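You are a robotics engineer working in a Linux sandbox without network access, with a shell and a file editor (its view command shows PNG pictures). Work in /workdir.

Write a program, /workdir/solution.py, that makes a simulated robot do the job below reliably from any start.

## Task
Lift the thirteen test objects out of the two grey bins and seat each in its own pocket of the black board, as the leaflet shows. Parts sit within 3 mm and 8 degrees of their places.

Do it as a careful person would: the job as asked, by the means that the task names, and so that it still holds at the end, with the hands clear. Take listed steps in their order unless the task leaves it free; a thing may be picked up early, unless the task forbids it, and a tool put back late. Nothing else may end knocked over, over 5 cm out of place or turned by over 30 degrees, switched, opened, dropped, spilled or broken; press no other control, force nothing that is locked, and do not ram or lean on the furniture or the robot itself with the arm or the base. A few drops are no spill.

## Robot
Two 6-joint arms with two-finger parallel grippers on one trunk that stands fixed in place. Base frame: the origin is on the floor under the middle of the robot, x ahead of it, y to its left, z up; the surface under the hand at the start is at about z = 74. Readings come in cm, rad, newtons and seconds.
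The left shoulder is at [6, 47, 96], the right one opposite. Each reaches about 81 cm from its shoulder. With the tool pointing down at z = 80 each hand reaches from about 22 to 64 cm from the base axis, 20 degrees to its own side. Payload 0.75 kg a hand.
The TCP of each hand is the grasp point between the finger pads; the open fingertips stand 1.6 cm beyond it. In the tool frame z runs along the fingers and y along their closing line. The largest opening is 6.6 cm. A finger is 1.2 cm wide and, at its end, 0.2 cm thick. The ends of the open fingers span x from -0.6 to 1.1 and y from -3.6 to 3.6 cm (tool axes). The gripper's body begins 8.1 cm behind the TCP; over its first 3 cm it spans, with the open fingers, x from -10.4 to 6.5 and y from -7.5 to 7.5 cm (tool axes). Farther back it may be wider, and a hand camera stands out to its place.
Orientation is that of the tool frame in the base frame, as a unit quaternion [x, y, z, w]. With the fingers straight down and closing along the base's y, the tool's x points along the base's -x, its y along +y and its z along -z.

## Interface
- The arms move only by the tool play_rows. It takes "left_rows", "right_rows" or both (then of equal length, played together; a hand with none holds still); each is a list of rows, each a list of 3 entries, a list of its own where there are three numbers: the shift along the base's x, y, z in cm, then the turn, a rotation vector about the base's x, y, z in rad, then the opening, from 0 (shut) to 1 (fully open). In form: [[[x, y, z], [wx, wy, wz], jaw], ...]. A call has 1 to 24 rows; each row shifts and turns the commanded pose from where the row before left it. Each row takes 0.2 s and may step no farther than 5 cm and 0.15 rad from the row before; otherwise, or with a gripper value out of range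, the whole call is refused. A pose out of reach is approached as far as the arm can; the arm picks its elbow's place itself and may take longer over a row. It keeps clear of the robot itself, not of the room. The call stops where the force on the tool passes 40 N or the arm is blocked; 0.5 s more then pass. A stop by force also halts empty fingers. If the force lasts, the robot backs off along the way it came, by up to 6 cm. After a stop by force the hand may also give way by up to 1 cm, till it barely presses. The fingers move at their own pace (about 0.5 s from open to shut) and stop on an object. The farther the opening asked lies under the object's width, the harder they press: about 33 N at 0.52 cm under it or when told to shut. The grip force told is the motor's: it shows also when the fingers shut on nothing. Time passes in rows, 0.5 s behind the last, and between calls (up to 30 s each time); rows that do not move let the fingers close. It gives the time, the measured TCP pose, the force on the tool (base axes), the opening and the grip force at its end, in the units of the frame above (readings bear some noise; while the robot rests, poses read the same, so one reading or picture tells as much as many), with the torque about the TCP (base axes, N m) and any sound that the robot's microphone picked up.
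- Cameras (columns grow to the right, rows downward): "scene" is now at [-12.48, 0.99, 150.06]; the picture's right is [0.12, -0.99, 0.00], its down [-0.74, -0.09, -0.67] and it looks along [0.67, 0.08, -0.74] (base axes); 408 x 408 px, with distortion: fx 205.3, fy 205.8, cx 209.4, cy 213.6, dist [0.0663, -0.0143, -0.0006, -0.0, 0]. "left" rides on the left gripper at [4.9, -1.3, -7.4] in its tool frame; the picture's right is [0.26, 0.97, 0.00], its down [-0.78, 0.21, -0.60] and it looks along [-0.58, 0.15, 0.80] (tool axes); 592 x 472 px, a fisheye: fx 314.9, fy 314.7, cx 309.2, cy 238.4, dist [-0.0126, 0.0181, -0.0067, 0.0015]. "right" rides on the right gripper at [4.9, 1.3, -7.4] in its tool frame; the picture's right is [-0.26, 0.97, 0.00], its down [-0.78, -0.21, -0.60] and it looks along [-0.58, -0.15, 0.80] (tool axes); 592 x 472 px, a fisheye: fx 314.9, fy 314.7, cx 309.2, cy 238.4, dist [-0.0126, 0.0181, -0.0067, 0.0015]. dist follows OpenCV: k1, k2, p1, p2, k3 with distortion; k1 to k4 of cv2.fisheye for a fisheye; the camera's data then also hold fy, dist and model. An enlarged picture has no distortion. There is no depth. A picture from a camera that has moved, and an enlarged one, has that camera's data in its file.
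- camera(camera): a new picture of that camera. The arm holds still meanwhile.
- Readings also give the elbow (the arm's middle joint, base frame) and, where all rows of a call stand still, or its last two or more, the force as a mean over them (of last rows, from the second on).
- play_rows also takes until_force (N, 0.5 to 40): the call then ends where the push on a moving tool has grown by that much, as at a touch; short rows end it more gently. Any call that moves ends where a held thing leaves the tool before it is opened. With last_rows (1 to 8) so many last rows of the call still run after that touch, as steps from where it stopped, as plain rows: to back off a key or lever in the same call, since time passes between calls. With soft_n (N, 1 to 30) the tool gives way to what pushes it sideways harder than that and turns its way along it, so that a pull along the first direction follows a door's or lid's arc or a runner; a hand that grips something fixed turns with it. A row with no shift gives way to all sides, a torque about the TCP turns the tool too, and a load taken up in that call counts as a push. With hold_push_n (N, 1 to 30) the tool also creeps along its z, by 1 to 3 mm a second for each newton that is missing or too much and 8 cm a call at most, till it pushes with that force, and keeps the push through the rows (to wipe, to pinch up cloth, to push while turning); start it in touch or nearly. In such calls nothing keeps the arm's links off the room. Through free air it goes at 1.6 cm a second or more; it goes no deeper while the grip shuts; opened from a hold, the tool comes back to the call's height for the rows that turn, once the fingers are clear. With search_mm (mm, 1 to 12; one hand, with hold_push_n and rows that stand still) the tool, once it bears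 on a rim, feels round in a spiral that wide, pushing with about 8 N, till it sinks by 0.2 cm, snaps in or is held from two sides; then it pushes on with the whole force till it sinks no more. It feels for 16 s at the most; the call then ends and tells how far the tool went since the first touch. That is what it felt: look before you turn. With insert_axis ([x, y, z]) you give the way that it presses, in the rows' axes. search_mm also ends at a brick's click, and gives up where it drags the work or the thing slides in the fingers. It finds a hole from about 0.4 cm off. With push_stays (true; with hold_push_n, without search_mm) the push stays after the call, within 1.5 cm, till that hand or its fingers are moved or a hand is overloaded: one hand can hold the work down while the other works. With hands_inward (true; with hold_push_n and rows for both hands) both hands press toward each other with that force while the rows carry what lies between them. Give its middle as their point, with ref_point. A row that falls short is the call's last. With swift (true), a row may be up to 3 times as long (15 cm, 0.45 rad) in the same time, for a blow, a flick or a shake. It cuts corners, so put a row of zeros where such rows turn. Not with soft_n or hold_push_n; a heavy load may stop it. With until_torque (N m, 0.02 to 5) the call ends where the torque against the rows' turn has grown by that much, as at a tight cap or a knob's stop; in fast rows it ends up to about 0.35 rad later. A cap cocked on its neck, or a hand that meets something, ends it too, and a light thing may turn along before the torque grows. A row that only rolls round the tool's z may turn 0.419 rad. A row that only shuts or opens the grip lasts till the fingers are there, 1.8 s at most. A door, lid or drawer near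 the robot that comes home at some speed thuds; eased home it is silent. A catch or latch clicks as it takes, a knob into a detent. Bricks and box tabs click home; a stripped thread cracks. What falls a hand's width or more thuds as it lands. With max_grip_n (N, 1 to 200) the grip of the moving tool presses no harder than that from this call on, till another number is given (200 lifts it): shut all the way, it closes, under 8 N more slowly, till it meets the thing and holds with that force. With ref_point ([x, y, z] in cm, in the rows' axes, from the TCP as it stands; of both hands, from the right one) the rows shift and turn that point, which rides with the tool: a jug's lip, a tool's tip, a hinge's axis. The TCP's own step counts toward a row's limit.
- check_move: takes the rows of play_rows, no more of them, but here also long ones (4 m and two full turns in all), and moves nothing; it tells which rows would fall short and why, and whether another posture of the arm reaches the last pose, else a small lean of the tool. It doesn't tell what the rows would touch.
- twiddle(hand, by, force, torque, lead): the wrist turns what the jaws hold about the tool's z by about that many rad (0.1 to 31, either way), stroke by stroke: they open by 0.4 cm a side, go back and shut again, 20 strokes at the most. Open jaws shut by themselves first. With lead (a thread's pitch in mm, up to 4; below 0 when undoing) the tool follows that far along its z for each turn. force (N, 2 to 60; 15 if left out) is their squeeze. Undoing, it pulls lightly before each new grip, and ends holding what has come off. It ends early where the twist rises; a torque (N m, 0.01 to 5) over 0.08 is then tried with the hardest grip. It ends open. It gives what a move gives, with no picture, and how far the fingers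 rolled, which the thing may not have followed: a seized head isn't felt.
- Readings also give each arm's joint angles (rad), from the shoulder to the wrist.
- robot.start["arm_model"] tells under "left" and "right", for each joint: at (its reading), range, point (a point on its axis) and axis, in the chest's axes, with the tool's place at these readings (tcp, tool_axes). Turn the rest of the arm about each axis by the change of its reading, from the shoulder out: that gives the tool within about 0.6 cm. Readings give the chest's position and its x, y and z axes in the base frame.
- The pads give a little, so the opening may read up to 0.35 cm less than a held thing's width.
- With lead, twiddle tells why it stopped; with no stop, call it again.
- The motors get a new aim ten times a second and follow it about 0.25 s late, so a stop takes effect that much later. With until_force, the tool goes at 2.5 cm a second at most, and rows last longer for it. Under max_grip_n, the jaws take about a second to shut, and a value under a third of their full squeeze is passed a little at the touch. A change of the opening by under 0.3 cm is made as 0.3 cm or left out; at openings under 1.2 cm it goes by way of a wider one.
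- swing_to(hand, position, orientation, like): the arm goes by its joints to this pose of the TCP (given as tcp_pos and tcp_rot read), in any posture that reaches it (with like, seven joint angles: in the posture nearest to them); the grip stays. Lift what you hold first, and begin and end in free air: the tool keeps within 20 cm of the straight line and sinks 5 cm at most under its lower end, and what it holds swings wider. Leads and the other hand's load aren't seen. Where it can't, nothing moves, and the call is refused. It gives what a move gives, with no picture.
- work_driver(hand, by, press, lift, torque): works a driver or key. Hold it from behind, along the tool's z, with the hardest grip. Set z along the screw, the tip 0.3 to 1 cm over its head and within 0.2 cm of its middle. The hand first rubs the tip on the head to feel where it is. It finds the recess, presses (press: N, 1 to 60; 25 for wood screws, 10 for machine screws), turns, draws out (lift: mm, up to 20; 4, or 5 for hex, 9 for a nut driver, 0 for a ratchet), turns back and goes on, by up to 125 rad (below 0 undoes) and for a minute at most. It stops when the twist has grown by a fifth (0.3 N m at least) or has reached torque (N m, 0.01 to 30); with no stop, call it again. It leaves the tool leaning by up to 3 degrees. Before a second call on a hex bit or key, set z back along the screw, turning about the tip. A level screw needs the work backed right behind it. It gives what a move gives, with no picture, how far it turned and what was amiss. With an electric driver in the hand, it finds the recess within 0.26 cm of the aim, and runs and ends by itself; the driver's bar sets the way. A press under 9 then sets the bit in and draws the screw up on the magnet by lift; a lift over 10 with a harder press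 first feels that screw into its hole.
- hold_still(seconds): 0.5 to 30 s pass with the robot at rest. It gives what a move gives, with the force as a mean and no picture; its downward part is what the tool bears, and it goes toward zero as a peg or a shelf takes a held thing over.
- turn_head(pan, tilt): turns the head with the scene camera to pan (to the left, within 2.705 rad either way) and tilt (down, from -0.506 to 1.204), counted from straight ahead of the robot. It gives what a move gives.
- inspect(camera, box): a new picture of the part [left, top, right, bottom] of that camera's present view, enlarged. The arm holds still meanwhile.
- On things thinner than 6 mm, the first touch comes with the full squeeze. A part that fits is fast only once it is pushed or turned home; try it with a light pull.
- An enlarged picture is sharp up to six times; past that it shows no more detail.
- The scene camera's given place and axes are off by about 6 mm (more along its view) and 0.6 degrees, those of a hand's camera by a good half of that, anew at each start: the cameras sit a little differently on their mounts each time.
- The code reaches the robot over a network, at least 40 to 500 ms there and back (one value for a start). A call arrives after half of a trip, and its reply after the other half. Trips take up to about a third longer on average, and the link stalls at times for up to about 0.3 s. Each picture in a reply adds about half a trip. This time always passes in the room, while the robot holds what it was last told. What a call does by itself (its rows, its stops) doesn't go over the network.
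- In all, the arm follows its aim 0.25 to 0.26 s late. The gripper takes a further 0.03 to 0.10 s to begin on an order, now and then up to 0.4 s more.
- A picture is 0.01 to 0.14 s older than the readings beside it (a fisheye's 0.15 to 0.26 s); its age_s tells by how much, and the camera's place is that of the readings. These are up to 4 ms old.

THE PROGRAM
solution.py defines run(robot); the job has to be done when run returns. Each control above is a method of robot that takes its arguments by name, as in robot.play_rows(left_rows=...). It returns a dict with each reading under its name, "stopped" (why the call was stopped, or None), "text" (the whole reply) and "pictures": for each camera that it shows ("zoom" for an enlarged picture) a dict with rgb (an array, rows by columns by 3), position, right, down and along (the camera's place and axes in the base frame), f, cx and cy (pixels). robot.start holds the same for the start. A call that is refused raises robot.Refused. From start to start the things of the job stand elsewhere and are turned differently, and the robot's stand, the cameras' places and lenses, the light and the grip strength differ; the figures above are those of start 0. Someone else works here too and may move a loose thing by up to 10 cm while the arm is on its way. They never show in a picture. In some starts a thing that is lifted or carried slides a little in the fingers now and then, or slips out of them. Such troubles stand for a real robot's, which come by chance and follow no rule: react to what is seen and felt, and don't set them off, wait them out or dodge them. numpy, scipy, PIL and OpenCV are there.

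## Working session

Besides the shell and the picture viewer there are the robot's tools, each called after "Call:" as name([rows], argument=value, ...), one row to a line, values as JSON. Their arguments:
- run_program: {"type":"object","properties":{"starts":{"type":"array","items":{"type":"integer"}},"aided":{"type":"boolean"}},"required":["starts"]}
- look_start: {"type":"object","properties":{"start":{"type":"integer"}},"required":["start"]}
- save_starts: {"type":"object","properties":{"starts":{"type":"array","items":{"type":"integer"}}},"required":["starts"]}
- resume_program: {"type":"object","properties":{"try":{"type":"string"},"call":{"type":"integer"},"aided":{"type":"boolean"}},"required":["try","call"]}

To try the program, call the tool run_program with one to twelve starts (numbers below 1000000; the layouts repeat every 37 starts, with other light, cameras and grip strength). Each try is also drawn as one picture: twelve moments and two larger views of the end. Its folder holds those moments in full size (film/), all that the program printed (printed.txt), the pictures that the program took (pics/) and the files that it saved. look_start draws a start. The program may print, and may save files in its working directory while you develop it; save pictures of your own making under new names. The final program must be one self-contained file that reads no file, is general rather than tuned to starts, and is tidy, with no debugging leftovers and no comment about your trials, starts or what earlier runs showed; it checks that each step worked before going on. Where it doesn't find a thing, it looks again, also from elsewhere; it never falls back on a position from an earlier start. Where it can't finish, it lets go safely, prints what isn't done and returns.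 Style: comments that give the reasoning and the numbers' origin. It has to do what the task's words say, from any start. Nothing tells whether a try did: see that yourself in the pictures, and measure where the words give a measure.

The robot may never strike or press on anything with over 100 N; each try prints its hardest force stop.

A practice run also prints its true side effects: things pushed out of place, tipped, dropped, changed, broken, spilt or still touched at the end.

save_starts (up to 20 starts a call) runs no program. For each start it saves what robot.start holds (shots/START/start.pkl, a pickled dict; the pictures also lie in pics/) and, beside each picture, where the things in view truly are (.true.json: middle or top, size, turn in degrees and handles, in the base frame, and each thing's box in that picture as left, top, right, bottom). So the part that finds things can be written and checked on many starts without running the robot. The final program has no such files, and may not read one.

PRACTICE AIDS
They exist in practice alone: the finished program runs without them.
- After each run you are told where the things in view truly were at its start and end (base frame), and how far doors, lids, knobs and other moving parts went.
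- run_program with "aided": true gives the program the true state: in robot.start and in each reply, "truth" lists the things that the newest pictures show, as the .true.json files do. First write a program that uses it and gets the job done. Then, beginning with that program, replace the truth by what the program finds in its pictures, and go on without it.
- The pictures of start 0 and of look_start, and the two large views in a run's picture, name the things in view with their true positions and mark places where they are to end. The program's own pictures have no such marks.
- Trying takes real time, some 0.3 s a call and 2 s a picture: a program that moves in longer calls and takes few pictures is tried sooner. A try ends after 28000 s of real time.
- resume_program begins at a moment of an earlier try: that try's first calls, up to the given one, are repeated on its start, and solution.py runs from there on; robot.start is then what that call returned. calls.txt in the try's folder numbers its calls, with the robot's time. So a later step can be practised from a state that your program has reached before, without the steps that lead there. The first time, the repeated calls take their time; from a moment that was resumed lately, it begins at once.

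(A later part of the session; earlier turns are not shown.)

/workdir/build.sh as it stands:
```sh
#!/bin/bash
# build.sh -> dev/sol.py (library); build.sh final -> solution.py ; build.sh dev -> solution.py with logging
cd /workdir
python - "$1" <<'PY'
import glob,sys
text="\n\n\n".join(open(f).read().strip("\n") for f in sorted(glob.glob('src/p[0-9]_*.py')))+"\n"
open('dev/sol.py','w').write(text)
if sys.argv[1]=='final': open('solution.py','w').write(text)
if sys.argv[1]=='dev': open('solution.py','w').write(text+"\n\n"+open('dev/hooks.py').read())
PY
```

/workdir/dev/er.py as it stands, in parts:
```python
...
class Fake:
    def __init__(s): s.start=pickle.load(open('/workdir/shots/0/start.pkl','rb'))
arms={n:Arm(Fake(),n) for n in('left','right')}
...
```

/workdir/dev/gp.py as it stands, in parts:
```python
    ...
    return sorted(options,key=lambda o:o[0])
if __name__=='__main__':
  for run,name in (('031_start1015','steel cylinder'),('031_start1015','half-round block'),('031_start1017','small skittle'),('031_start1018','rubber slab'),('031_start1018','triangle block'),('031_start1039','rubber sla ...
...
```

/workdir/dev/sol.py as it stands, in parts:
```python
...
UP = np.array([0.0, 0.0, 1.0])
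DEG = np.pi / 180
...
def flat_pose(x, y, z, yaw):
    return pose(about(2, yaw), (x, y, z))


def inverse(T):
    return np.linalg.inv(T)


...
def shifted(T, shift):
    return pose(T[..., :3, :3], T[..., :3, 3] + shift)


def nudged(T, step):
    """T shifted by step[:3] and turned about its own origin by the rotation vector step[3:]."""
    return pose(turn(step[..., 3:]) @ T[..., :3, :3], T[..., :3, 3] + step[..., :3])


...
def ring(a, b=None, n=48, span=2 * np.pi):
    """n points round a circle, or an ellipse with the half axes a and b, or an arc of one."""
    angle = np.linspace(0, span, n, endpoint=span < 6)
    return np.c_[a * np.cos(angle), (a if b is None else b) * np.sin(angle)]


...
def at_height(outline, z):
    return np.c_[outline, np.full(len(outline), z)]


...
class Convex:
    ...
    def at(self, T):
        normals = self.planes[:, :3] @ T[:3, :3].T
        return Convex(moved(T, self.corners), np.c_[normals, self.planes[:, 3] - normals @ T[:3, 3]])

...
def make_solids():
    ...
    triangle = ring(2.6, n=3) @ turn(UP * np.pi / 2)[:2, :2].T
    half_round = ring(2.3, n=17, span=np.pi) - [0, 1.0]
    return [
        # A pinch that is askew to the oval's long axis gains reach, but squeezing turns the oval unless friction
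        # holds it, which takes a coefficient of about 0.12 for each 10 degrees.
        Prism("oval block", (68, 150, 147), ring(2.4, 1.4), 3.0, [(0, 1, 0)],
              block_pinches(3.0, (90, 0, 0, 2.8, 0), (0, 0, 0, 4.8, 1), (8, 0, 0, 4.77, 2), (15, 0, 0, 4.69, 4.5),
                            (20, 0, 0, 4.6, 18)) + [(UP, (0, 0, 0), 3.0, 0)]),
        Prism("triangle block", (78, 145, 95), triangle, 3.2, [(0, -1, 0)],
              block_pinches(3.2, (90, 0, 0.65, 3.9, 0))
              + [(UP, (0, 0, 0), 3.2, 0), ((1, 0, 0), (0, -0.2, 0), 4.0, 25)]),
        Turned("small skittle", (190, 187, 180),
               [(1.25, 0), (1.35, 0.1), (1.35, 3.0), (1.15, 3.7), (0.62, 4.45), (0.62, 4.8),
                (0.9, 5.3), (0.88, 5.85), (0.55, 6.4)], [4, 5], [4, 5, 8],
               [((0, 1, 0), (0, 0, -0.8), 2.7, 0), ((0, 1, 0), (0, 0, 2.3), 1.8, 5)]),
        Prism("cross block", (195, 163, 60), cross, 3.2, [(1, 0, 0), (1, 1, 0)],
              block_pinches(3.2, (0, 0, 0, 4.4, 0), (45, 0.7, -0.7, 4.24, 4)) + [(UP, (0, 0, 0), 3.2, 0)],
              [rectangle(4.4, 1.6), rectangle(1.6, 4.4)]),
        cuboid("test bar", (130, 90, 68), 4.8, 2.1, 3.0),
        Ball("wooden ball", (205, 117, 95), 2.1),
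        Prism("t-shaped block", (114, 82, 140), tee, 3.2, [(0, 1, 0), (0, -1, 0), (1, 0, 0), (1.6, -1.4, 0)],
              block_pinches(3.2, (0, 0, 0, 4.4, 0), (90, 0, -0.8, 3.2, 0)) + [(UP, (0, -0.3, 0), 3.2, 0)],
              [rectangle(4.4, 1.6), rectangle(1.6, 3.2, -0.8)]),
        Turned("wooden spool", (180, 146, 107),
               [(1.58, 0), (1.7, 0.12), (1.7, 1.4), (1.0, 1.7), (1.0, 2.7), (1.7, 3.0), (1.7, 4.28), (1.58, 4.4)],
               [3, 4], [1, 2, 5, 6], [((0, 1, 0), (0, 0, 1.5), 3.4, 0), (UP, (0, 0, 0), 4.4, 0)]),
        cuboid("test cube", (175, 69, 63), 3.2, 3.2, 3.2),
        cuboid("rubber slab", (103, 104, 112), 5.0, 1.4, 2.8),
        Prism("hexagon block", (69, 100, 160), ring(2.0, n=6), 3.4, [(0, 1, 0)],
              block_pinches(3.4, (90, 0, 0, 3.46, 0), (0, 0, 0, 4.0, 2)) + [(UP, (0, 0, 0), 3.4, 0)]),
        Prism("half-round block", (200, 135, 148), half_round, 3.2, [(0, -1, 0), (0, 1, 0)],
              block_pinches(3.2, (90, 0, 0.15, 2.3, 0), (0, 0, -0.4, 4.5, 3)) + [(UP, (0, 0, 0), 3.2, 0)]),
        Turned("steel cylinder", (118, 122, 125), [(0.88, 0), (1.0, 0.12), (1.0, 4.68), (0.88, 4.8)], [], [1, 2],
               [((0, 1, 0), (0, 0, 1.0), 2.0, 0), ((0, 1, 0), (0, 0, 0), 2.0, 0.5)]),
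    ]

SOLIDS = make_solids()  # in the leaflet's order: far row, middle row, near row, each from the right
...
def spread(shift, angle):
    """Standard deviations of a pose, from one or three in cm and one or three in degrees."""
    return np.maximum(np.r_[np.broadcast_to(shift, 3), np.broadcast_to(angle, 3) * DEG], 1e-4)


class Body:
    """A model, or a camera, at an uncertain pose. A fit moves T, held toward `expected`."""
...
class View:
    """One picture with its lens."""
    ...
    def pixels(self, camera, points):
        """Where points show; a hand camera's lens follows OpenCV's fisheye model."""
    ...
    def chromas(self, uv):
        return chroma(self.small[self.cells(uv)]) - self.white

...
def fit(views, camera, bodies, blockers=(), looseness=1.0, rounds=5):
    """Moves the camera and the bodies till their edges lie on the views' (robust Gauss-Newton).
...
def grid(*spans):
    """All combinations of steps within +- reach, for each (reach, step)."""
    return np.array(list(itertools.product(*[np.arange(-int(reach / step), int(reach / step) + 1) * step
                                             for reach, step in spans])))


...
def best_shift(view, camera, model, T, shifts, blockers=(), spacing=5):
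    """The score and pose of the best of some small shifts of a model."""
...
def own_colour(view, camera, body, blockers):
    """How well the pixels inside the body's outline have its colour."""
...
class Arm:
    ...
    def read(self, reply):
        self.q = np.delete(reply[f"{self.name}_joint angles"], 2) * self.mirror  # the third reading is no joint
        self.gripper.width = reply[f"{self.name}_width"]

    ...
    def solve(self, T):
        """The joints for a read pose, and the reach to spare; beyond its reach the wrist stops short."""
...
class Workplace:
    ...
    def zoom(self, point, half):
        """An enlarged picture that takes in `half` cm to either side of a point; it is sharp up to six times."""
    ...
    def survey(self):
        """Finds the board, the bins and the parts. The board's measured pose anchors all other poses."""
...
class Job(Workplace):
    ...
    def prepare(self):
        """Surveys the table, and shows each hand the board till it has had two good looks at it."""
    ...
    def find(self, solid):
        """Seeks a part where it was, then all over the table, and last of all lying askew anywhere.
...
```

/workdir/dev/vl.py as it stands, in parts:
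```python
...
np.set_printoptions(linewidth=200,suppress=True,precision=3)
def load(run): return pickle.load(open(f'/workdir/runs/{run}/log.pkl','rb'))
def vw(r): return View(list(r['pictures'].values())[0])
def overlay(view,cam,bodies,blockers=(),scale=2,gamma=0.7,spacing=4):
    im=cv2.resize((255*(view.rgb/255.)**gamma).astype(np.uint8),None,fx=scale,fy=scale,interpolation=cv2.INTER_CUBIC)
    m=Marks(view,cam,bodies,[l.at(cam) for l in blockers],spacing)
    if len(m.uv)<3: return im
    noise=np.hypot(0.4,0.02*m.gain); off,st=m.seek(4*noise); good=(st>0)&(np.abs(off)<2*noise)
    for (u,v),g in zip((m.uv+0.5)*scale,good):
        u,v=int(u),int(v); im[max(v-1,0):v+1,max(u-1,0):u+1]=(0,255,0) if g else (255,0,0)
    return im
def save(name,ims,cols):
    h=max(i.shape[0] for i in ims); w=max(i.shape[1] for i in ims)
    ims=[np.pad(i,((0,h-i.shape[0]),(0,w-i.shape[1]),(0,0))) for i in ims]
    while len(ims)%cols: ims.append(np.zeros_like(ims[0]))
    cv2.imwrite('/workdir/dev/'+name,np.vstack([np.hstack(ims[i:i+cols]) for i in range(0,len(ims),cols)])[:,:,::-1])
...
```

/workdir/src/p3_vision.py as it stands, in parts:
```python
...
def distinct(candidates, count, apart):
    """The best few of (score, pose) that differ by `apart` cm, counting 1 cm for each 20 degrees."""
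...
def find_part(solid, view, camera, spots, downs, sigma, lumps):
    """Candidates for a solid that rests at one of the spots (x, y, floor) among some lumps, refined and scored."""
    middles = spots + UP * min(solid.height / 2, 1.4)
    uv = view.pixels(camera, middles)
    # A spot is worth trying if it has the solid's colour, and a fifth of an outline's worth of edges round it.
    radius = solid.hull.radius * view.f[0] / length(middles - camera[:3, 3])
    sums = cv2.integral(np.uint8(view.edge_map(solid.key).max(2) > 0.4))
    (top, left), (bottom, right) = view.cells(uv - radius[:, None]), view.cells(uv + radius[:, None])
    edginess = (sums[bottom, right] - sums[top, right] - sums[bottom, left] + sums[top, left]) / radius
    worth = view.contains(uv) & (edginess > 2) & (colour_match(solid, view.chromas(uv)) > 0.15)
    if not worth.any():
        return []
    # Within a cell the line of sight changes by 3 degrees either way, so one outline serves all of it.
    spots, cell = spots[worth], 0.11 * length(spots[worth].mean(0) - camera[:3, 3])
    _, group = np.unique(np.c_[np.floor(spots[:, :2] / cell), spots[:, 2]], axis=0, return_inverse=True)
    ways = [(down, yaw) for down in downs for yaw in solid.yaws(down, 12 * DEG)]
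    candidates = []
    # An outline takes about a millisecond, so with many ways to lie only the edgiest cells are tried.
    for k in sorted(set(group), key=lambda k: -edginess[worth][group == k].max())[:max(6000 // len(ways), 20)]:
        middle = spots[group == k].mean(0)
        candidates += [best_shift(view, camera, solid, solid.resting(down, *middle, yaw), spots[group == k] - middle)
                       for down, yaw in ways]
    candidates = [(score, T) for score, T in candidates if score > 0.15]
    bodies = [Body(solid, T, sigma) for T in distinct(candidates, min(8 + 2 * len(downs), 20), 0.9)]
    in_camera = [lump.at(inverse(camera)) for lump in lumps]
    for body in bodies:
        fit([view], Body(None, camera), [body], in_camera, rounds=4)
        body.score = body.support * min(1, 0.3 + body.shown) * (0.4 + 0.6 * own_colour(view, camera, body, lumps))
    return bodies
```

View /workdir/dev/s36.png

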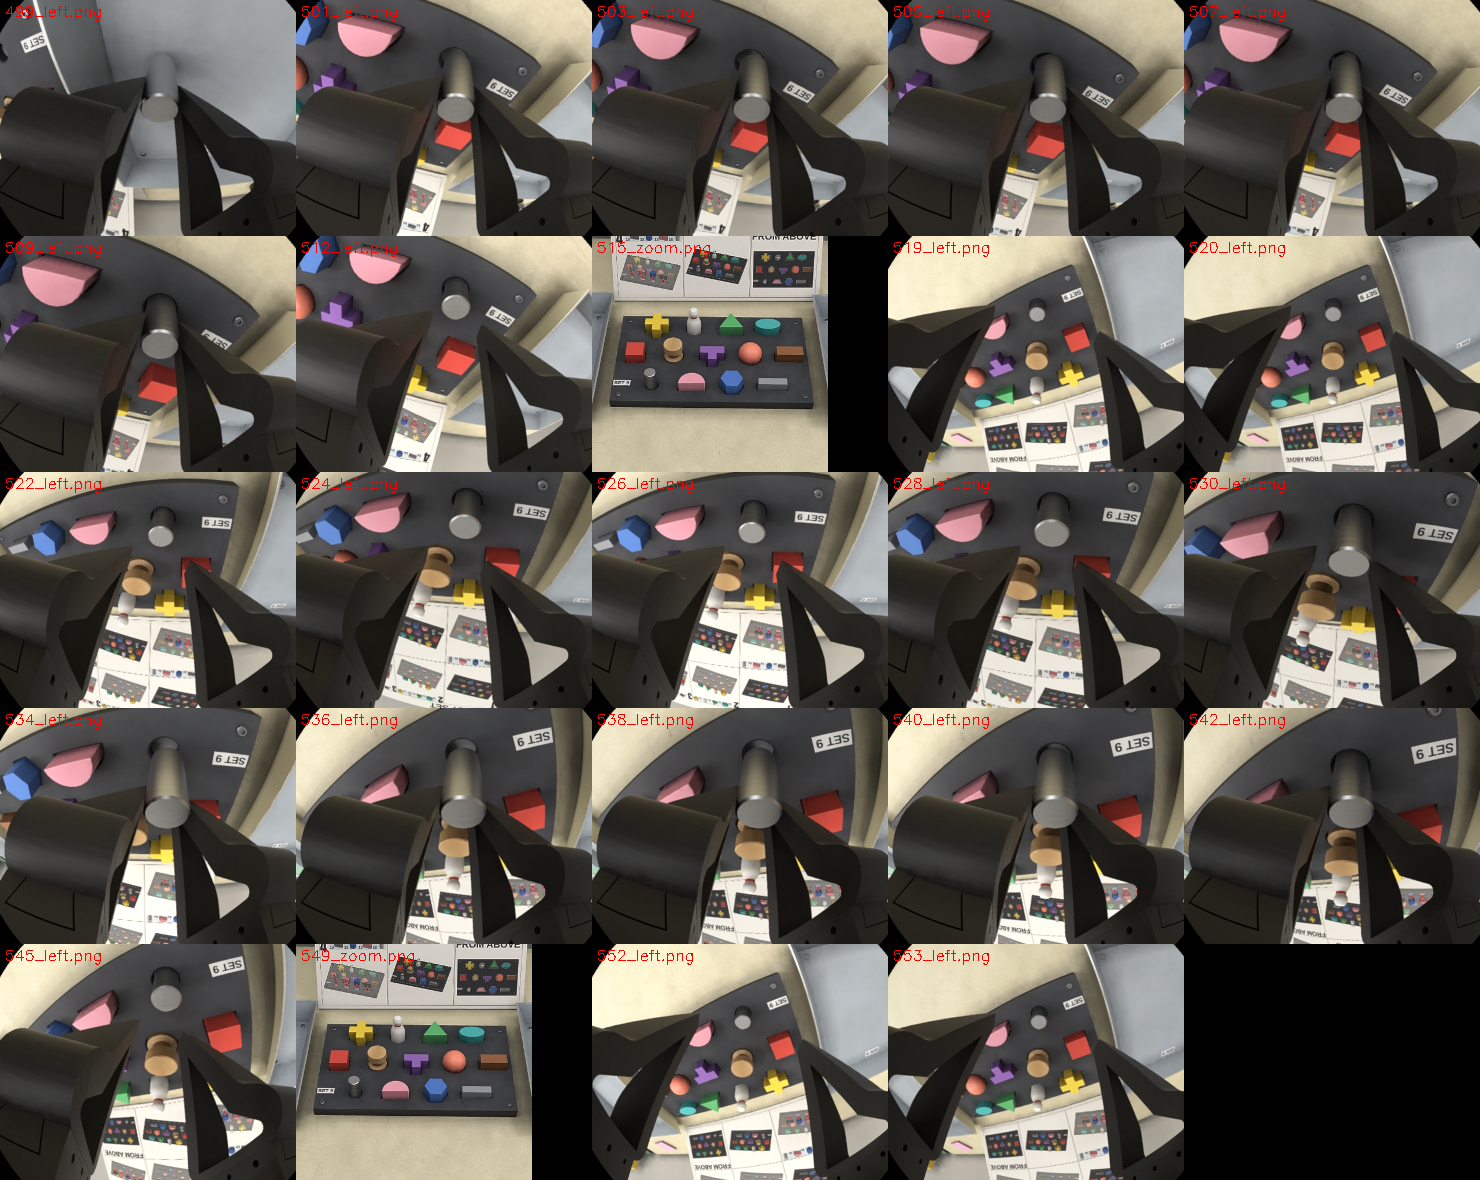

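```bash
cd /workdir && ls runs/036_start36/pics | head -20 | tr '\n' ' '; cat runs/036_start36/pics/005_scene.json; echo; ls runs | awk -F_ '{print $1}' | uniq -c | tr '\n' ' '; ls shots shots/* | head -20; sed -n 1,60p dev/hooks.py
```

```text
000_left.json 000_left.png 000_right.json 000_right.png 000_scene.json 000_scene.png 005_scene.json 005_scene.png 006_zoom.json 006_zoom.png 007_zoom.json 007_zoom.png 008_zoom.json 008_zoom.png 009_zoom.json 009_zoom.png 010_right.json 010_right.png 015_right.json 015_right.png {"position": [-12.49, 0.01, 149.96], "right": [0.0016, -1.0, 0.0], "down": [-0.7503, -0.0012, -0.6611], "along": [0.6611, 0.0011, -0.7503], "f": 156.9, "cx": 209.4, "cy": 213.6, "fy": 157.2, "dist": [0.0663, -0.0143, -0.0006, -0.0, 0], "model": "radial", "age_s": 0.032}
      1 002       1 003       1 004       1 005       3 006       5 007       1 008       1 009       1 010       1 011       1 012       1 013       2 014       2 015       3 016       4 017       5 018       5 019       6 020       1 021       6 022       6 023      12 024       1 025       1 026      10 027       3 028       4 029       1 030       4 031       3 032       3 033       8 034       1 035      10 036 shots:
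0
1
10
11
2
3
4
5
6
7
8
9

shots/0:
pics
start.pkl

shots/1:
pics
# ---- development hooks (not part of the final program) ----
import os, pickle, time, traceback
np.set_printoptions(linewidth=220, suppress=True, precision=2)
class _D:
    t = 0.0; n = 0; calls = 0; truth = {}; data = []; f = None; job = None; t0 = time.time(); rt = 0.0
def _log(*a):
    print(f"[{_D.calls:4d} {_D.t:6.1f}]", *a, file=_D.f, flush=True)
class _Robot:
    def __init__(s, r): s.r = r; s.start = r.start; s.Refused = r.Refused
    def __getattr__(s, name):
        def call(**kw):
            t0 = time.time(); rep = getattr(s.r, name)(**kw); _D.rt += time.time() - t0; _D.calls += 1
            _D.t = rep.get("time", _D.t); _D.last = rep
            if rep.get("truth"): _D.truth = {t["name"]: t for t in rep["truth"]}
            if rep.get("stopped") or any("reach" in k or "sound" in k for k in rep): _log("  !!", name, rep.get("stopped"), {k: v for k, v in rep.items() if "reach" in k or "sound" in k})
            if name == "play_rows": _D.rows = rep
            if name in ("camera", "inspect"): _D.pic = list(rep["pictures"].values())[0]
            return rep
        return call
def _six(g): return np.r_[g[:3], g[3:] / DEG]
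def _overlay(view, sets, scale=1.5):
    im = cv2.resize((255 * (view.rgb / 255.) ** 0.75).astype(np.uint8), None, fx=scale, fy=scale, interpolation=cv2.INTER_CUBIC)
    for cam, bodies, blockers in sets:
        m = Marks(view, cam, bodies, [l.at(cam) for l in blockers], 5)
        if len(m.uv) < 3: continue
        noise = np.hypot(0.4, 0.02 * m.gain); off, st = m.seek(4 * noise); good = (st > 0) & (np.abs(off) < 2 * noise)
        for (u, v), g in zip((m.uv + 0.5) * scale, good):
            u, v = int(u), int(v); im[max(v - 1, 0):v + 1, max(u - 1, 0):u + 1] = (0, 255, 0) if g else (255, 0, 0)
    return im
def _wrap(cls, name):
    def deco(fn):
        orig = getattr(cls, name)
        setattr(cls, name, lambda self, *a, **k: fn(orig, self, *a, **k))
    return deco
def _state(job):
    return dict(board=job.board.T, bins=[b.T for b in job.bins], parts={s.name: (b.T, b.prior) for s, b in job.parts.items()}, seated=[s.name for s in job.seated])
@_wrap(Workplace, "picture")
def _(orig, self, arm):
    _D.view = orig(self, arm); return _D.view
@_wrap(Workplace, "look")
def _(orig, self, arm, *a, **k):
    _D.n += 1; before = arm.tool; cargo0 = arm.cargo; t0 = time.time(); r0 = _D.rt
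    rec = dict(kind="look", n=_D.n, call=_D.calls, arm=arm.name, q=arm.q, mount=arm.mount, width=arm.gripper.width, before=before, cargo0=cargo0 and (cargo0.model.name, cargo0.T, cargo0.support), state=_state(self))
    try:
        return orig(self, arm, *a, **k)
    finally:
        view = _D.view; cam = arm.tool @ arm.mount; bl = self.fingers(arm); sets = []
        txt = ""
        if arm.cargo:
            sets.append((arm.mount, [arm.cargo], list(bl))); bl = bl + [l.at(inverse(arm.mount)) for l in arm.cargo.lumps]
            txt = f"cargo sup {arm.cargo.support:.2f} d {_six(gap(arm.cargo.T, cargo0.T))}"
            tr = _D.truth.get(arm.cargo.model.name)
            if tr:
                s = arm.cargo.model; c = moved(arm.tool @ arm.cargo.T, np.r_[(s.outline.max(0) + s.outline.min(0)) / 2, 0][None])[0]
                txt += f" est-true {c - tr['centre']} tilt {tr['tilt']}"
        sets.append((cam, self.bodies(), bl))
        seen = " ".join(f"{b.model.name.split()[-1][:3] if b.model.name.startswith(('test','wood')) else b.model.name[:3]}{int(100 * b.support)}" for b in self.bodies() if b.shown > 0.15)
        _log(f"  look {_D.n} {arm.name[0]} jump {_six(gap(arm.tool, before))} {txt} | {seen} | {time.time() - t0 - (_D.rt - r0):.1f}s")
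        rec.update(sup={b.model.name: (b.support, b.shown) for b in self.bodies()}, pic=_D.pic, after=arm.tool, cargo=arm.cargo and (arm.cargo.model.name, arm.cargo.T, arm.cargo.support), truth=_D.truth, given=view.given, cov=getattr(_D, "cov", None))
        rec["pic"] = dict(rec["pic"], rgb=cv2.imencode(".png", rec["pic"]["rgb"])[1]); _D.data.append(rec)
```

```bash
cd /workdir/dev && cat > sv.py <<'PY'
"""Replay the survey on the saved scene pictures of all runs; list every part's best score in each bin."""
import glob,json,os,sys,pickle,time
from vl import *
def pic(f):
    d=json.load(open(f[:-4]+'.json')); d['rgb']=cv2.imread(f)[:,:,::-1].copy(); return d
class Fake:
    def __init__(s,run):
        fs=sorted(glob.glob(f'/workdir/runs/{run}/pics/*.png'))
        s.scene=[f for f in fs if 'scene' in f][1:]; s.zoom=[f for f in fs if 'zoom' in f]
        s.start=pickle.load(open('/workdir/shots/0/start.pkl','rb'))
    def turn_head(s,**k): pass
    def camera(s,camera): return {'pictures':{'scene':pic(s.scene.pop(0))}}
    def inspect(s,camera,box): return {'pictures':{'zoom':pic(s.zoom.pop(0))}}
RIGHT={'cross block','triangle block','test cube','wooden spool','test bar','rubber slab'}
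def runs():
    return [r for r in sorted(os.listdir('/workdir/runs')) if int(r[:3])>=17 and r[:3] not in('021','030') and len(glob.glob(f'/workdir/runs/{r}/pics/*zoom.png'))>=4]
if __name__=='__main__':
    import sol
    rs=runs() if len(sys.argv)<2 or sys.argv[1].isdigit() else sys.argv[1:]
    if len(sys.argv)>1 and sys.argv[1].isdigit(): rs=rs[int(sys.argv[1])::2]
    orig=sol.find_part
    for r in rs:
        log=[]
        def fp(solid,*a):
            out=orig(solid,*a); log.append((solid,out)); return out
        sol.find_part=fp
        j=Job(Fake(r)); t=time.time()
        try: j.survey()
        except Exception as e: print(r,'FAIL',repr(e)); continue
        y0=j.board.T[1,3]; txt=''
        for s in SOLIDS:
            c=[(b.score,b.T[1,3]<y0,b) for o,out in log if o is s for b in out]
            good=max([x[0] for x in c if x[1]==(s.name in RIGHT)],default=0); bad=max([x[0] for x in c if x[1]!=(s.name in RIGHT)],default=0)
            wrong=s not in j.parts or (j.parts[s].T[1,3]<y0)!=(s.name in RIGHT)
            if wrong or bad>0.45 or good<0.7: txt+=f" {s.name.split()[-1] if s.name.startswith(('test','wood','steel','rub','small')) else s.name[:5]} {good:.2f}/{bad:.2f}{' WRONG '+str(j.parts[s].T[:3,3].round(1) if s in j.parts else None) if wrong else ''};"
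        print(r,f'{time.time()-t:.0f}s',txt,flush=True)
PY
python sv.py 036_start36; (OMP_NUM_THREADS=1 python sv.py 0 > sv0.txt & OMP_NUM_THREADS=1 python sv.py 1 > sv1.txt; wait); cat sv0.txt sv1.txt | sort | awk 'NF>2' ; cat sv0.txt sv1.txt | wc -l
```

```text
036_start36 7s  slab 0.38/0.39 WRONG None;
017_start38 8s  skittle 0.65/0.29;
017_start39 7s  slab 0.92/0.45; cylinder 0.64/0.47;
018_start42 7s  skittle 0.68/0.33;
018_start45 7s  cylinder 0.71/0.53;
019_start38 7s  skittle 0.60/0.28;
019_start39 7s  cylinder 0.69/0.45;
020_start14 8s  skittle 0.66/0.43;
020_start17 7s  slab 0.78/0.48;
022_start18 7s  cylinder 0.68/0.45;
022_start20 7s  cylinder 0.63/0.38;
023_start26 7s  slab 0.91/0.52; cylinder 0.57/0.51;
024_start1003 7s  slab 0.88/0.52;
024_start1004 7s  cylinder 0.69/0.48;
024_start1006 7s  skittle 0.63/0.30;
024_start1007 7s  cylinder 0.71/0.59;
027_start114 7s  skittle 0.65/0.32; slab 0.91/0.49;
027_start149 7s  skittle 0.62/0.31;
027_start151 7s  slab 0.89/0.53;
028_start1012 7s  slab 0.77/0.45;
029_start1016 8s  slab 0.32/0.48 WRONG None;
032_start1019 8s  cylinder 0.68/0.41;
034_start1025 7s  slab 0.88/0.46;
034_start1037 7s  skittle 0.65/0.23;
034_start1043 7s  slab 0.85/0.48;
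035_start1048 7s  slab 0.89/0.47;
036_start29 8s  slab 0.57/0.37;
036_start36 8s  slab 0.38/0.39 WRONG None;
92
```

```bash
cd /workdir/dev && cat > sv2.py <<'PY'
from sv import *
import sol
ims=[]
TR={'036_start36':(56.9,-28.4,-136),'036_start29':(61.2,-33.7,-90),'029_start1016':None}
orig=sol.find_part
for r,tr in TR.items():
    log=[]
    def fp(solid,*a):
        out=orig(solid,*a); log.append((solid,a,out)); return out
    sol.find_part=fp
    j=Job(Fake(r)); j.survey(); s=BY['rubber slab']
    a,out=[(a,out) for o,a,out in log if o is s and a[2][:,1].mean()<j.board.T[1,3]][0]
    view,cam=a[0],a[1]
    print(r,[(round(b.score,2),round(b.support,2),round(b.shown,2),b.T[:2,3].round(1).tolist(),round(np.degrees(np.arctan2(b.T[1,0],b.T[0,0])))) for b in sorted(out,key=lambda b:-b.score)[:4]])
    if tr:
        b=Body(s,flat_pose(tr[0],tr[1],75.8,tr[2]*DEG),spread((0.25,0.25,0.03),(0.5,0.5,6)))
        sc,T=best_shift(view,cam,s,b.T,at_height(grid((1,.1),(1,.1)),0)); b=Body(s,T,spread((0.25,0.25,0.03),(0.5,0.5,6)))
        fit([view],Body(None,cam),[b],rounds=4); print('  at truth: sweep',sc,'support',b.support,b.shown,b.T[:2,3],'colour',own_colour(view,cam,b,[]), 'chroma',view.chromas(view.pixels(cam,b.T[:3,3]-UP*0.1)),s.chroma)
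    else: b=max(out,key=lambda b:b.score)
    ims.append(overlay(view,cam,[b],scale=1.5,gamma=1))
save('a.png',ims,3)
PY
python sv2.py
```

```text
036_start36 [(np.float64(0.38), np.float64(0.38), np.float64(1.0), [55.9, -28.2], 40), (np.float64(0.34), np.float64(0.4), np.float64(0.54), [42.8, -23.4], 92), (np.float64(0.32), np.float64(0.4), np.float64(0.52), [66.5, -21.2], 13), (np.float64(0.31), np.float64(0.31), np.float64(0.76), [65.1, -23.5], 90)]
  at truth: sweep 0.809349775314331 support 0.3767075864228835 1.0 [ 56.028 -28.257] colour 0.9999670738129919 chroma [-0.024 -0.01   0.034] [-0.028 -0.019  0.047]
036_start29 [(np.float64(0.57), np.float64(0.57), np.float64(1.0), [61.1, -34.8], 90), (np.float64(0.42), np.float64(0.56), np.float64(0.53), [46.6, -16.0], -180), (np.float64(0.38), np.float64(0.5), np.float64(0.45), [46.5, -17.4], 0), (np.float64(0.3), np.float64(0.33), np.float64(0.62), [48.3, -17.1], 6)]
  at truth: sweep 0.8467992635873648 support 0.9100367421551283 1.0 [ 61.048 -34.277] colour 0.9997931650694876 chroma [-0.02  -0.016  0.037] [-0.028 -0.019  0.047]
029_start1016 [(np.float64(0.32), np.float64(0.32), np.float64(1.0), [46.2, -42.9], 49), (np.float64(0.28), np.float64(0.28), np.float64(0.75), [43.3, -46.7], 63), (np.float64(0.28), np.float64(0.28), np.float64(0.78), [45.3, -41.6], 2), (np.float64(0.25), np.float64(0.25), np.float64(0.9), [46.1, -42.6], 16)]
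```

View /workdir/dev/a.png

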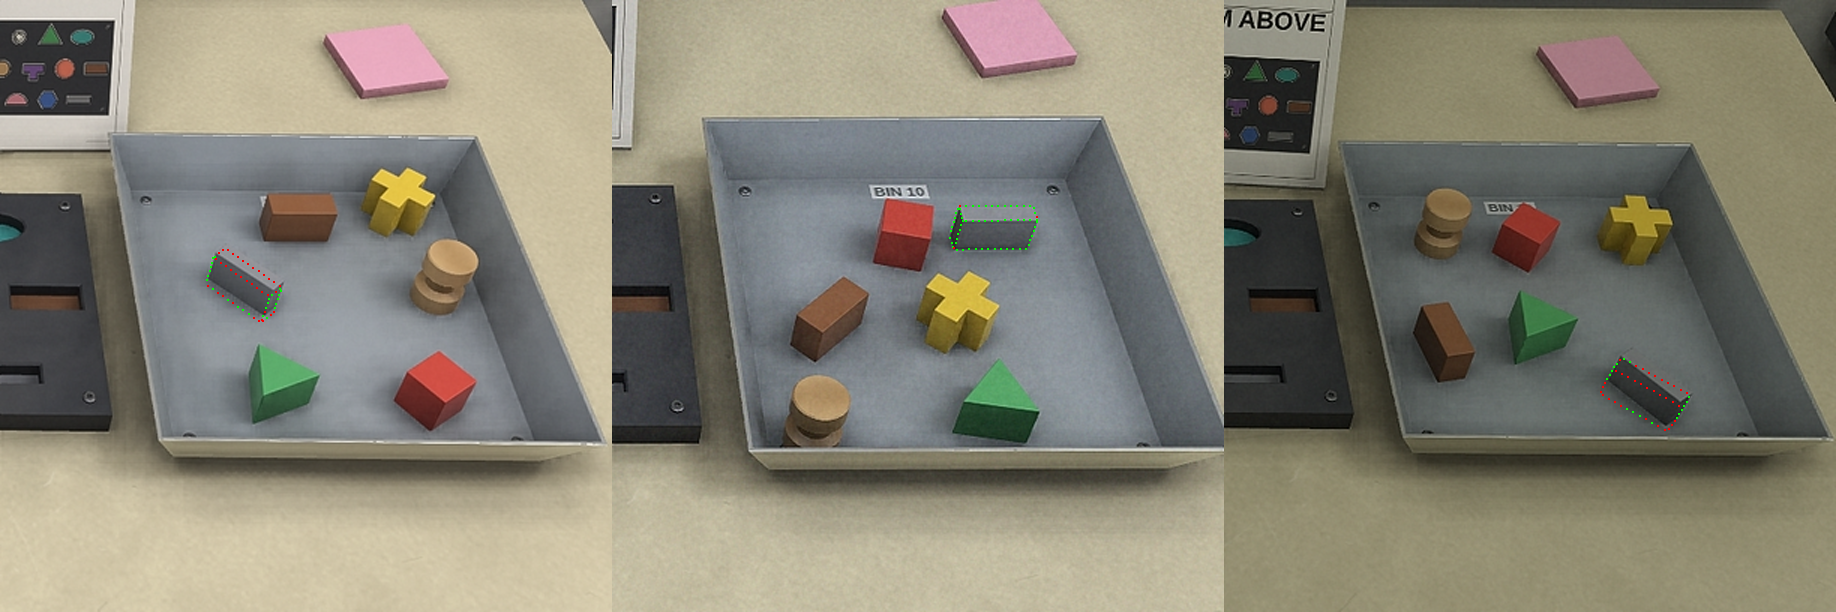

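```bash
cd /workdir/dev && cat > sv3.py <<'PY'
from sv import *
import sol
def replay(r):
    f=Fake(r); j=Job(f)
    hands={a.name:[x for x in sorted(glob.glob(f'/workdir/runs/{r}/pics/*_{a.name}.png'))][1:] for a in j.arms}
    nominal={a.name:a.mount for a in j.arms}
    def picture(arm):
        fn=hands[arm.name].pop(0); v=View(pic(fn)); arm.q=arm.solve(v.given@inverse(nominal[arm.name]))[0]; j.last=(fn,v); return v
    j.picture=picture
    for a in j.arms: a.travel=lambda *x,**k:None; a.swing=lambda *x:None
    return j
if __name__=='__main__':
    orig=sol.find_part; ims=[]
    for r in ('036_start36','029_start1016'):
        j=replay(r); j.prepare(); s=BY['rubber slab']
        if s in j.parts: del j.parts[s]
        def fp(solid,view,cam,*a):
            out=orig(solid,view,cam,*a); b=sorted(out,key=lambda b:-b.score)[:3]
            print(r,j.last[0][-14:],len(a[1]),[(round(x.score,2),round(x.support,2),round(x.shown,2),x.T[:3,3].round(1).tolist(),x.T[2,:3].round(1).tolist()) for x in b])
            if b: ims.append(overlay(view,cam,b[:1],scale=1,gamma=1))
            return out
        sol.find_part=fp
        print(j.find(s), j.parts[s].T[:3,3]); sol.find_part=orig
    save('a.png',ims,3)
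PY
python sv3.py
```

```text
036_start36 s/032_left.png 3 [(np.float64(0.46), np.float64(0.46), np.float64(0.77), [65.9, 33.9, 75.8], [-0.0, 0.0, 1.0]), (np.float64(0.4), np.float64(0.4), np.float64(0.98), [63.6, 32.8, 75.1], [0.0, -1.0, -0.0]), (np.float64(0.35), np.float64(0.35), np.float64(0.72), [62.4, 33.3, 76.9], [-1.0, -0.0, -0.0])]
036_start36 s/032_left.png 23 [(np.float64(0.71), np.float64(0.71), np.float64(0.83), [65.0, 32.3, 76.4], [0.5, 0.7, 0.5]), (np.float64(0.65), np.float64(0.65), np.float64(0.93), [64.8, 33.6, 76.6], [-0.7, 0.7, 0.3]), (np.float64(0.61), np.float64(0.73), np.float64(0.53), [66.1, 33.9, 76.2], [0.0, 1.0, 0.2])]
True [65.025 32.304 76.396]
029_start1016 s/032_left.png 3 [(np.float64(0.41), np.float64(0.41), np.float64(0.76), [67.0, 29.0, 75.1], [-0.0, -1.0, -0.0]), (np.float64(0.4), np.float64(0.43), np.float64(0.62), [63.1, 17.6, 75.8], [-0.0, 0.0, 1.0]), (np.float64(0.36), np.float64(0.39), np.float64(0.62), [64.7, 16.5, 76.9], [-1.0, -0.0, 0.0])]
029_start1016 s/032_left.png 23 [(np.float64(0.7), np.float64(0.7), np.float64(0.73), [52.5, 17.5, 77.3], [-0.8, -0.5, 0.1]), (np.float64(0.59), np.float64(0.64), np.float64(0.63), [63.3, 17.4, 77.2], [-0.8, -0.5, 0.3]), (np.float64(0.55), np.float64(0.58), np.float64(0.63), [64.1, 19.5, 76.6], [0.6, 0.8, 0.1])]
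029_start1016 /039_right.png 3 [(np.float64(0.46), np.float64(0.46), np.float64(0.82), [46.8, -43.5, 75.1], [-0.0, -1.0, 0.0]), (np.float64(0.45), np.float64(0.45), np.float64(1.0), [46.8, -43.5, 75.8], [-0.0, 0.0, 1.0]), (np.float64(0.43), np.float64(0.43), np.float64(1.0), [47.5, -42.5, 76.9], [-1.0, 0.0, -0.0])]
029_start1016 /039_right.png 23 [(np.float64(0.98), np.float64(0.98), np.float64(1.0), [47.0, -43.7, 75.1], [0.0, -0.2, 1.0]), (np.float64(0.97), np.float64(0.97), np.float64(1.0), [47.0, -43.7, 75.2], [-0.0, 0.2, 1.0]), (np.float64(0.9), np.float64(0.9), np.float64(1.0), [46.7, -43.7, 75.4], [0.2, 0.1, 1.0])]
True [ 46.961 -43.736  75.125]
```

View /workdir/dev/a.png

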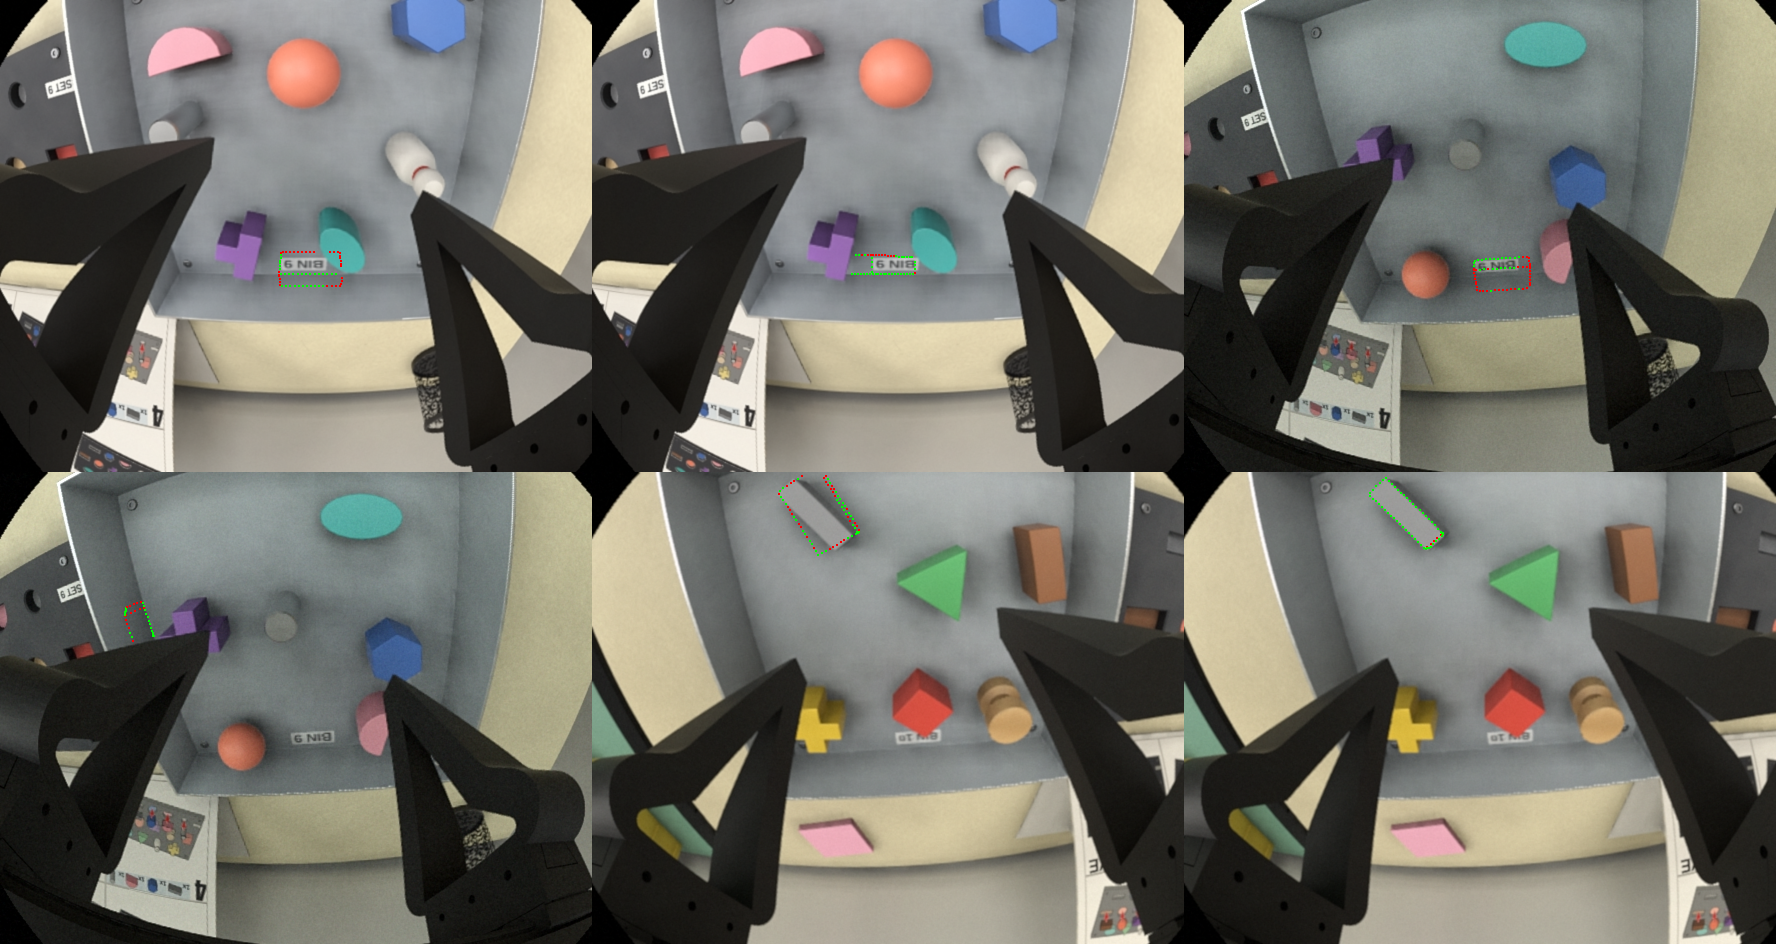

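```bash
cd /workdir && cp -r src dev/src_036 && python - <<'PY'
p='src/p3_vision.py'; s=open(p).read()
old=s[s.index("    candidates = [(score, T) for score, T in candidates if score > 0.15]"):]
new='''    candidates = [(score, T) for score, T in candidates if score > 0.15]
    in_camera = [lump.at(inverse(camera)) for lump in lumps]

    def refined(T):
        body = Body(solid, T, sigma)
        fit([view], Body(None, camera), [body], in_camera, rounds=4)
        body.score = body.support * min(1, 0.3 + body.shown) * (0.4 + 0.6 * own_colour(view, camera, body, lumps))
        return body

    bodies = sorted(map(refined, distinct(candidates, min(8 + 2 * len(downs), 20), 0.9)), key=lambda body: -body.score)
    # A fit can lock on to the wrong one of two parallel edges, so weak ones are begun again from a little aside.
    weak = bodies[:3] if bodies and bodies[0].score < 0.8 else []
    return bodies + [refined(shifted(body.T, shift)) for body in weak for shift in at_height(ring(0.6, n=8), 0)]
'''
open(p,'w').write(s.replace(old,new))
PY
./build.sh && cd dev && (OMP_NUM_THREADS=1 python sv.py 0 > sv0b.txt & OMP_NUM_THREADS=1 python sv.py 1 > sv1b.txt; wait); cat sv0b.txt sv1b.txt | sort | awk 'NF>2' | cut -c1-150
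```

```text
017_start38 10s  skittle 0.65/0.45; slab 0.84/0.50;
017_start39 9s  slab 0.92/0.45; cylinder 0.67/0.48;
018_start42 9s  skittle 0.69/0.39;
018_start45 9s  cylinder 0.72/0.53;
019_start38 10s  skittle 0.60/0.32; slab 0.90/0.47;
019_start39 9s  cylinder 0.70/0.49;
019_start44 8s  slab 0.90/0.47;
020_start12 8s  slab 0.84/0.48;
020_start17 8s  slab 0.79/0.48;
022_start18 9s  slab 0.84/0.50; cylinder 0.68/0.45;
022_start20 9s  cylinder 0.64/0.42;
023_start23 8s  slab 0.77/0.48;
023_start24 7s  slab 0.83/0.47;
023_start26 7s  slab 0.91/0.52;
024_start1001 8s  slab 0.93/0.46;
024_start1002 8s  slab 0.95/0.50;
024_start1003 7s  slab 0.88/0.57;
024_start1005 7s  slab 0.85/0.46;
024_start1006 9s  skittle 0.63/0.36;
024_start1007 9s  cylinder 0.71/0.63;
024_start1011 8s  slab 0.87/0.45;
027_start114 8s  slab 0.91/0.55;
027_start149 10s  skittle 0.62/0.42; slab 0.90/0.46;
027_start151 8s  slab 0.89/0.56;
028_start1012 8s  slab 0.78/0.47;
028_start1013 9s  slab 0.83/0.52;
029_start1016 10s  slab 0.43/0.48 WRONG None;
032_start1019 9s  cylinder 0.68/0.43;
033_start1020 9s  slab 0.88/0.49;
034_start1023 8s  slab 0.91/0.49;
034_start1025 8s  slab 0.88/0.46;
034_start1037 10s  skittle 0.65/0.36;
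034_start1043 9s  slab 0.85/0.48;
035_start1048 9s  slab 0.89/0.47;
036_start29 9s  slab 0.92/0.47;
036_start34 9s  slab 0.81/0.53;
```

```bash
cd /workdir/dev && cat > sv4.py <<'PY'
from sv import *
import sol
orig=sol.find_part; log=[]
def fp(solid,*a):
    out=orig(solid,*a); log.append((solid,a,out)); return out
sol.find_part=fp
j=Job(Fake('029_start1016')); j.survey(); s=BY['rubber slab']
a,out=[(a,out) for o,a,out in log if o is s and a[2][:,1].mean()<j.board.T[1,3]][0]
view,cam=a[0],a[1]; sig=a[4]
f=lambda b:(round(float(b.support),2),b.T[:2,3].round(1).tolist(),round(np.degrees(np.arctan2(b.T[1,0],b.T[0,0]))))
print([f(b) for b in sorted(out,key=lambda b:-b.score)[:8]])
res=[]
for dx,dy,yaw in grid((1.5,.3),(1.5,.3),(12,6)):
    b=Body(s,flat_pose(46.5+dx,-43+dy,75.8,(45+yaw)*DEG),sig); fit([view],Body(None,cam),[b],rounds=4); res.append((b.support,dx,dy,yaw,b))
res.sort(key=lambda r:-r[0]); print([(f(r[4]),round(r[1],1),round(r[2],1),r[3]) for r in res[:6]], sum(r[0]>0.7 for r in res))
b=res[0][4]; print('sweep at best',best_shift(view,cam,s,b.T,np.zeros((1,3)))[0], 'at first',best_shift(view,cam,s,out[0].expected,np.zeros((1,3)))[0])
ims=[overlay(view,cam,[x],scale=5,gamma=.7,spacing=3)[1100:1550,1150:1700] for x in (b,out[0])]
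save('a.png',ims,2)
PY
python sv4.py
```

```text
[(0.43, [46.7, -43.2], 46), (0.39, [46.7, -43.2], 46), (0.37, [45.9, -42.5], 37), (0.35, [46.5, -43.1], 55), (0.32, [45.8, -42.5], 36), (0.32, [46.2, -42.9], 49), (0.31, [46.2, -42.9], 50), (0.31, [45.6, -42.4], 51)]
[((0.72, [47.0, -43.4], 36), np.float64(0.9), np.float64(-0.3), np.float64(0.0)), ((0.72, [47.0, -43.4], 36), np.float64(1.2), np.float64(-0.3), np.float64(0.0)), ((0.72, [47.0, -43.4], 36), np.float64(0.9), np.float64(-0.3), np.float64(6.0)), ((0.72, [46.9, -43.4], 36), np.float64(0.6), np.float64(-0.3), np.float64(-6.0)), ((0.72, [47.0, -43.4], 36), np.float64(0.9), np.float64(-0.6), np.float64(-6.0)), ((0.72, [46.9, -43.4], 36), np.float64(0.6), np.float64(0.0), np.float64(0.0))] 41
sweep at best 0.7754701654961769 at first 0.8435972213745118
```

View /workdir/dev/a.png

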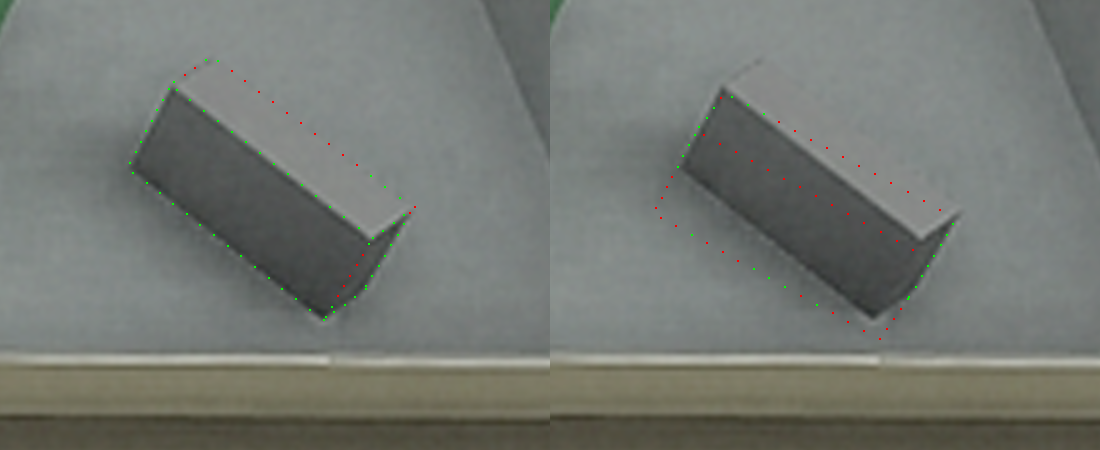

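```bash
cd /workdir && python - <<'PY'
p='src/p3_vision.py'; s=open(p).read()
old=s[s.index("    # A fit can lock on to the wrong one"):]
new='''    # A fit can lock on to a shadow, or to the wrong one of two parallel edges, so weak ones are begun again from
    # up to 1.2 cm and 8 degrees aside.
    steps = [np.r_[x, y, 0, 0, 0, 8 * DEG * (-1) ** i] for i, (x, y) in enumerate(grid((1.21, 0.6), (1.21, 0.6)))]
    weak = bodies[:2] if bodies and bodies[0].score < 0.8 else []
    return bodies + [refined(nudged(body.T, step)) for body in weak for step in steps]
'''
open(p,'w').write(s.replace(old,new))
PY
./build.sh && cd dev && (OMP_NUM_THREADS=1 python sv.py 0 > sv0c.txt & OMP_NUM_THREADS=1 python sv.py 1 > sv1c.txt; wait); cat sv0c.txt sv1c.txt | sort | awk 'NF>2' | cut -c1-150
```

```text
017_start38 13s  skittle 0.68/0.36;
017_start39 12s  slab 0.92/0.49; cylinder 0.66/0.48;
018_start42 12s  skittle 0.68/0.47;
018_start44 10s  slab 0.89/0.47;
018_start45 11s  cylinder 0.75/0.56;
019_start38 12s  skittle 0.63/0.32;
019_start39 10s  slab 0.93/0.45;
019_start48 10s  slab 0.81/0.49;
020_start12 10s  slab 0.84/0.48;
020_start14 13s  skittle 0.67/0.43;
020_start15 9s  slab 0.86/0.50;
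020_start17 10s  slab 0.80/0.48;
022_start18 10s  slab 0.84/0.47;
022_start20 12s  slab 0.83/0.49; cylinder 0.68/0.39;
023_start111 10s  slab 0.80/0.45;
023_start23 9s  slab 0.72/0.45;
023_start24 9s  slab 0.83/0.52;
023_start26 10s  slab 0.91/0.55;
024_start1002 11s  slab 0.95/0.52;
024_start1003 9s  slab 0.88/0.58;
024_start1006 13s  skittle 0.63/0.34;
027_start114 11s  slab 0.91/0.51;
027_start149 14s  skittle 0.64/0.34;
027_start151 10s  slab 0.89/0.58;
028_start1012 10s  slab 0.78/0.51;
028_start1013 12s  slab 0.80/0.48;
028_start1014 9s  slab 0.89/0.51;
029_start1016 9s  slab 0.72/0.48;
032_start1019 11s  cylinder 0.68/0.41;
033_start1020 9s  slab 0.88/0.49;
034_start1025 10s  slab 0.88/0.49;
034_start1037 13s  skittle 0.69/0.33;
034_start1043 11s  slab 0.85/0.48;
034_start1046 9s  slab 0.91/0.45;
034_start1047 11s  slab 0.79/0.50;
035_start1048 11s  slab 0.89/0.47;
036_start34 10s  slab 0.81/0.49;
```

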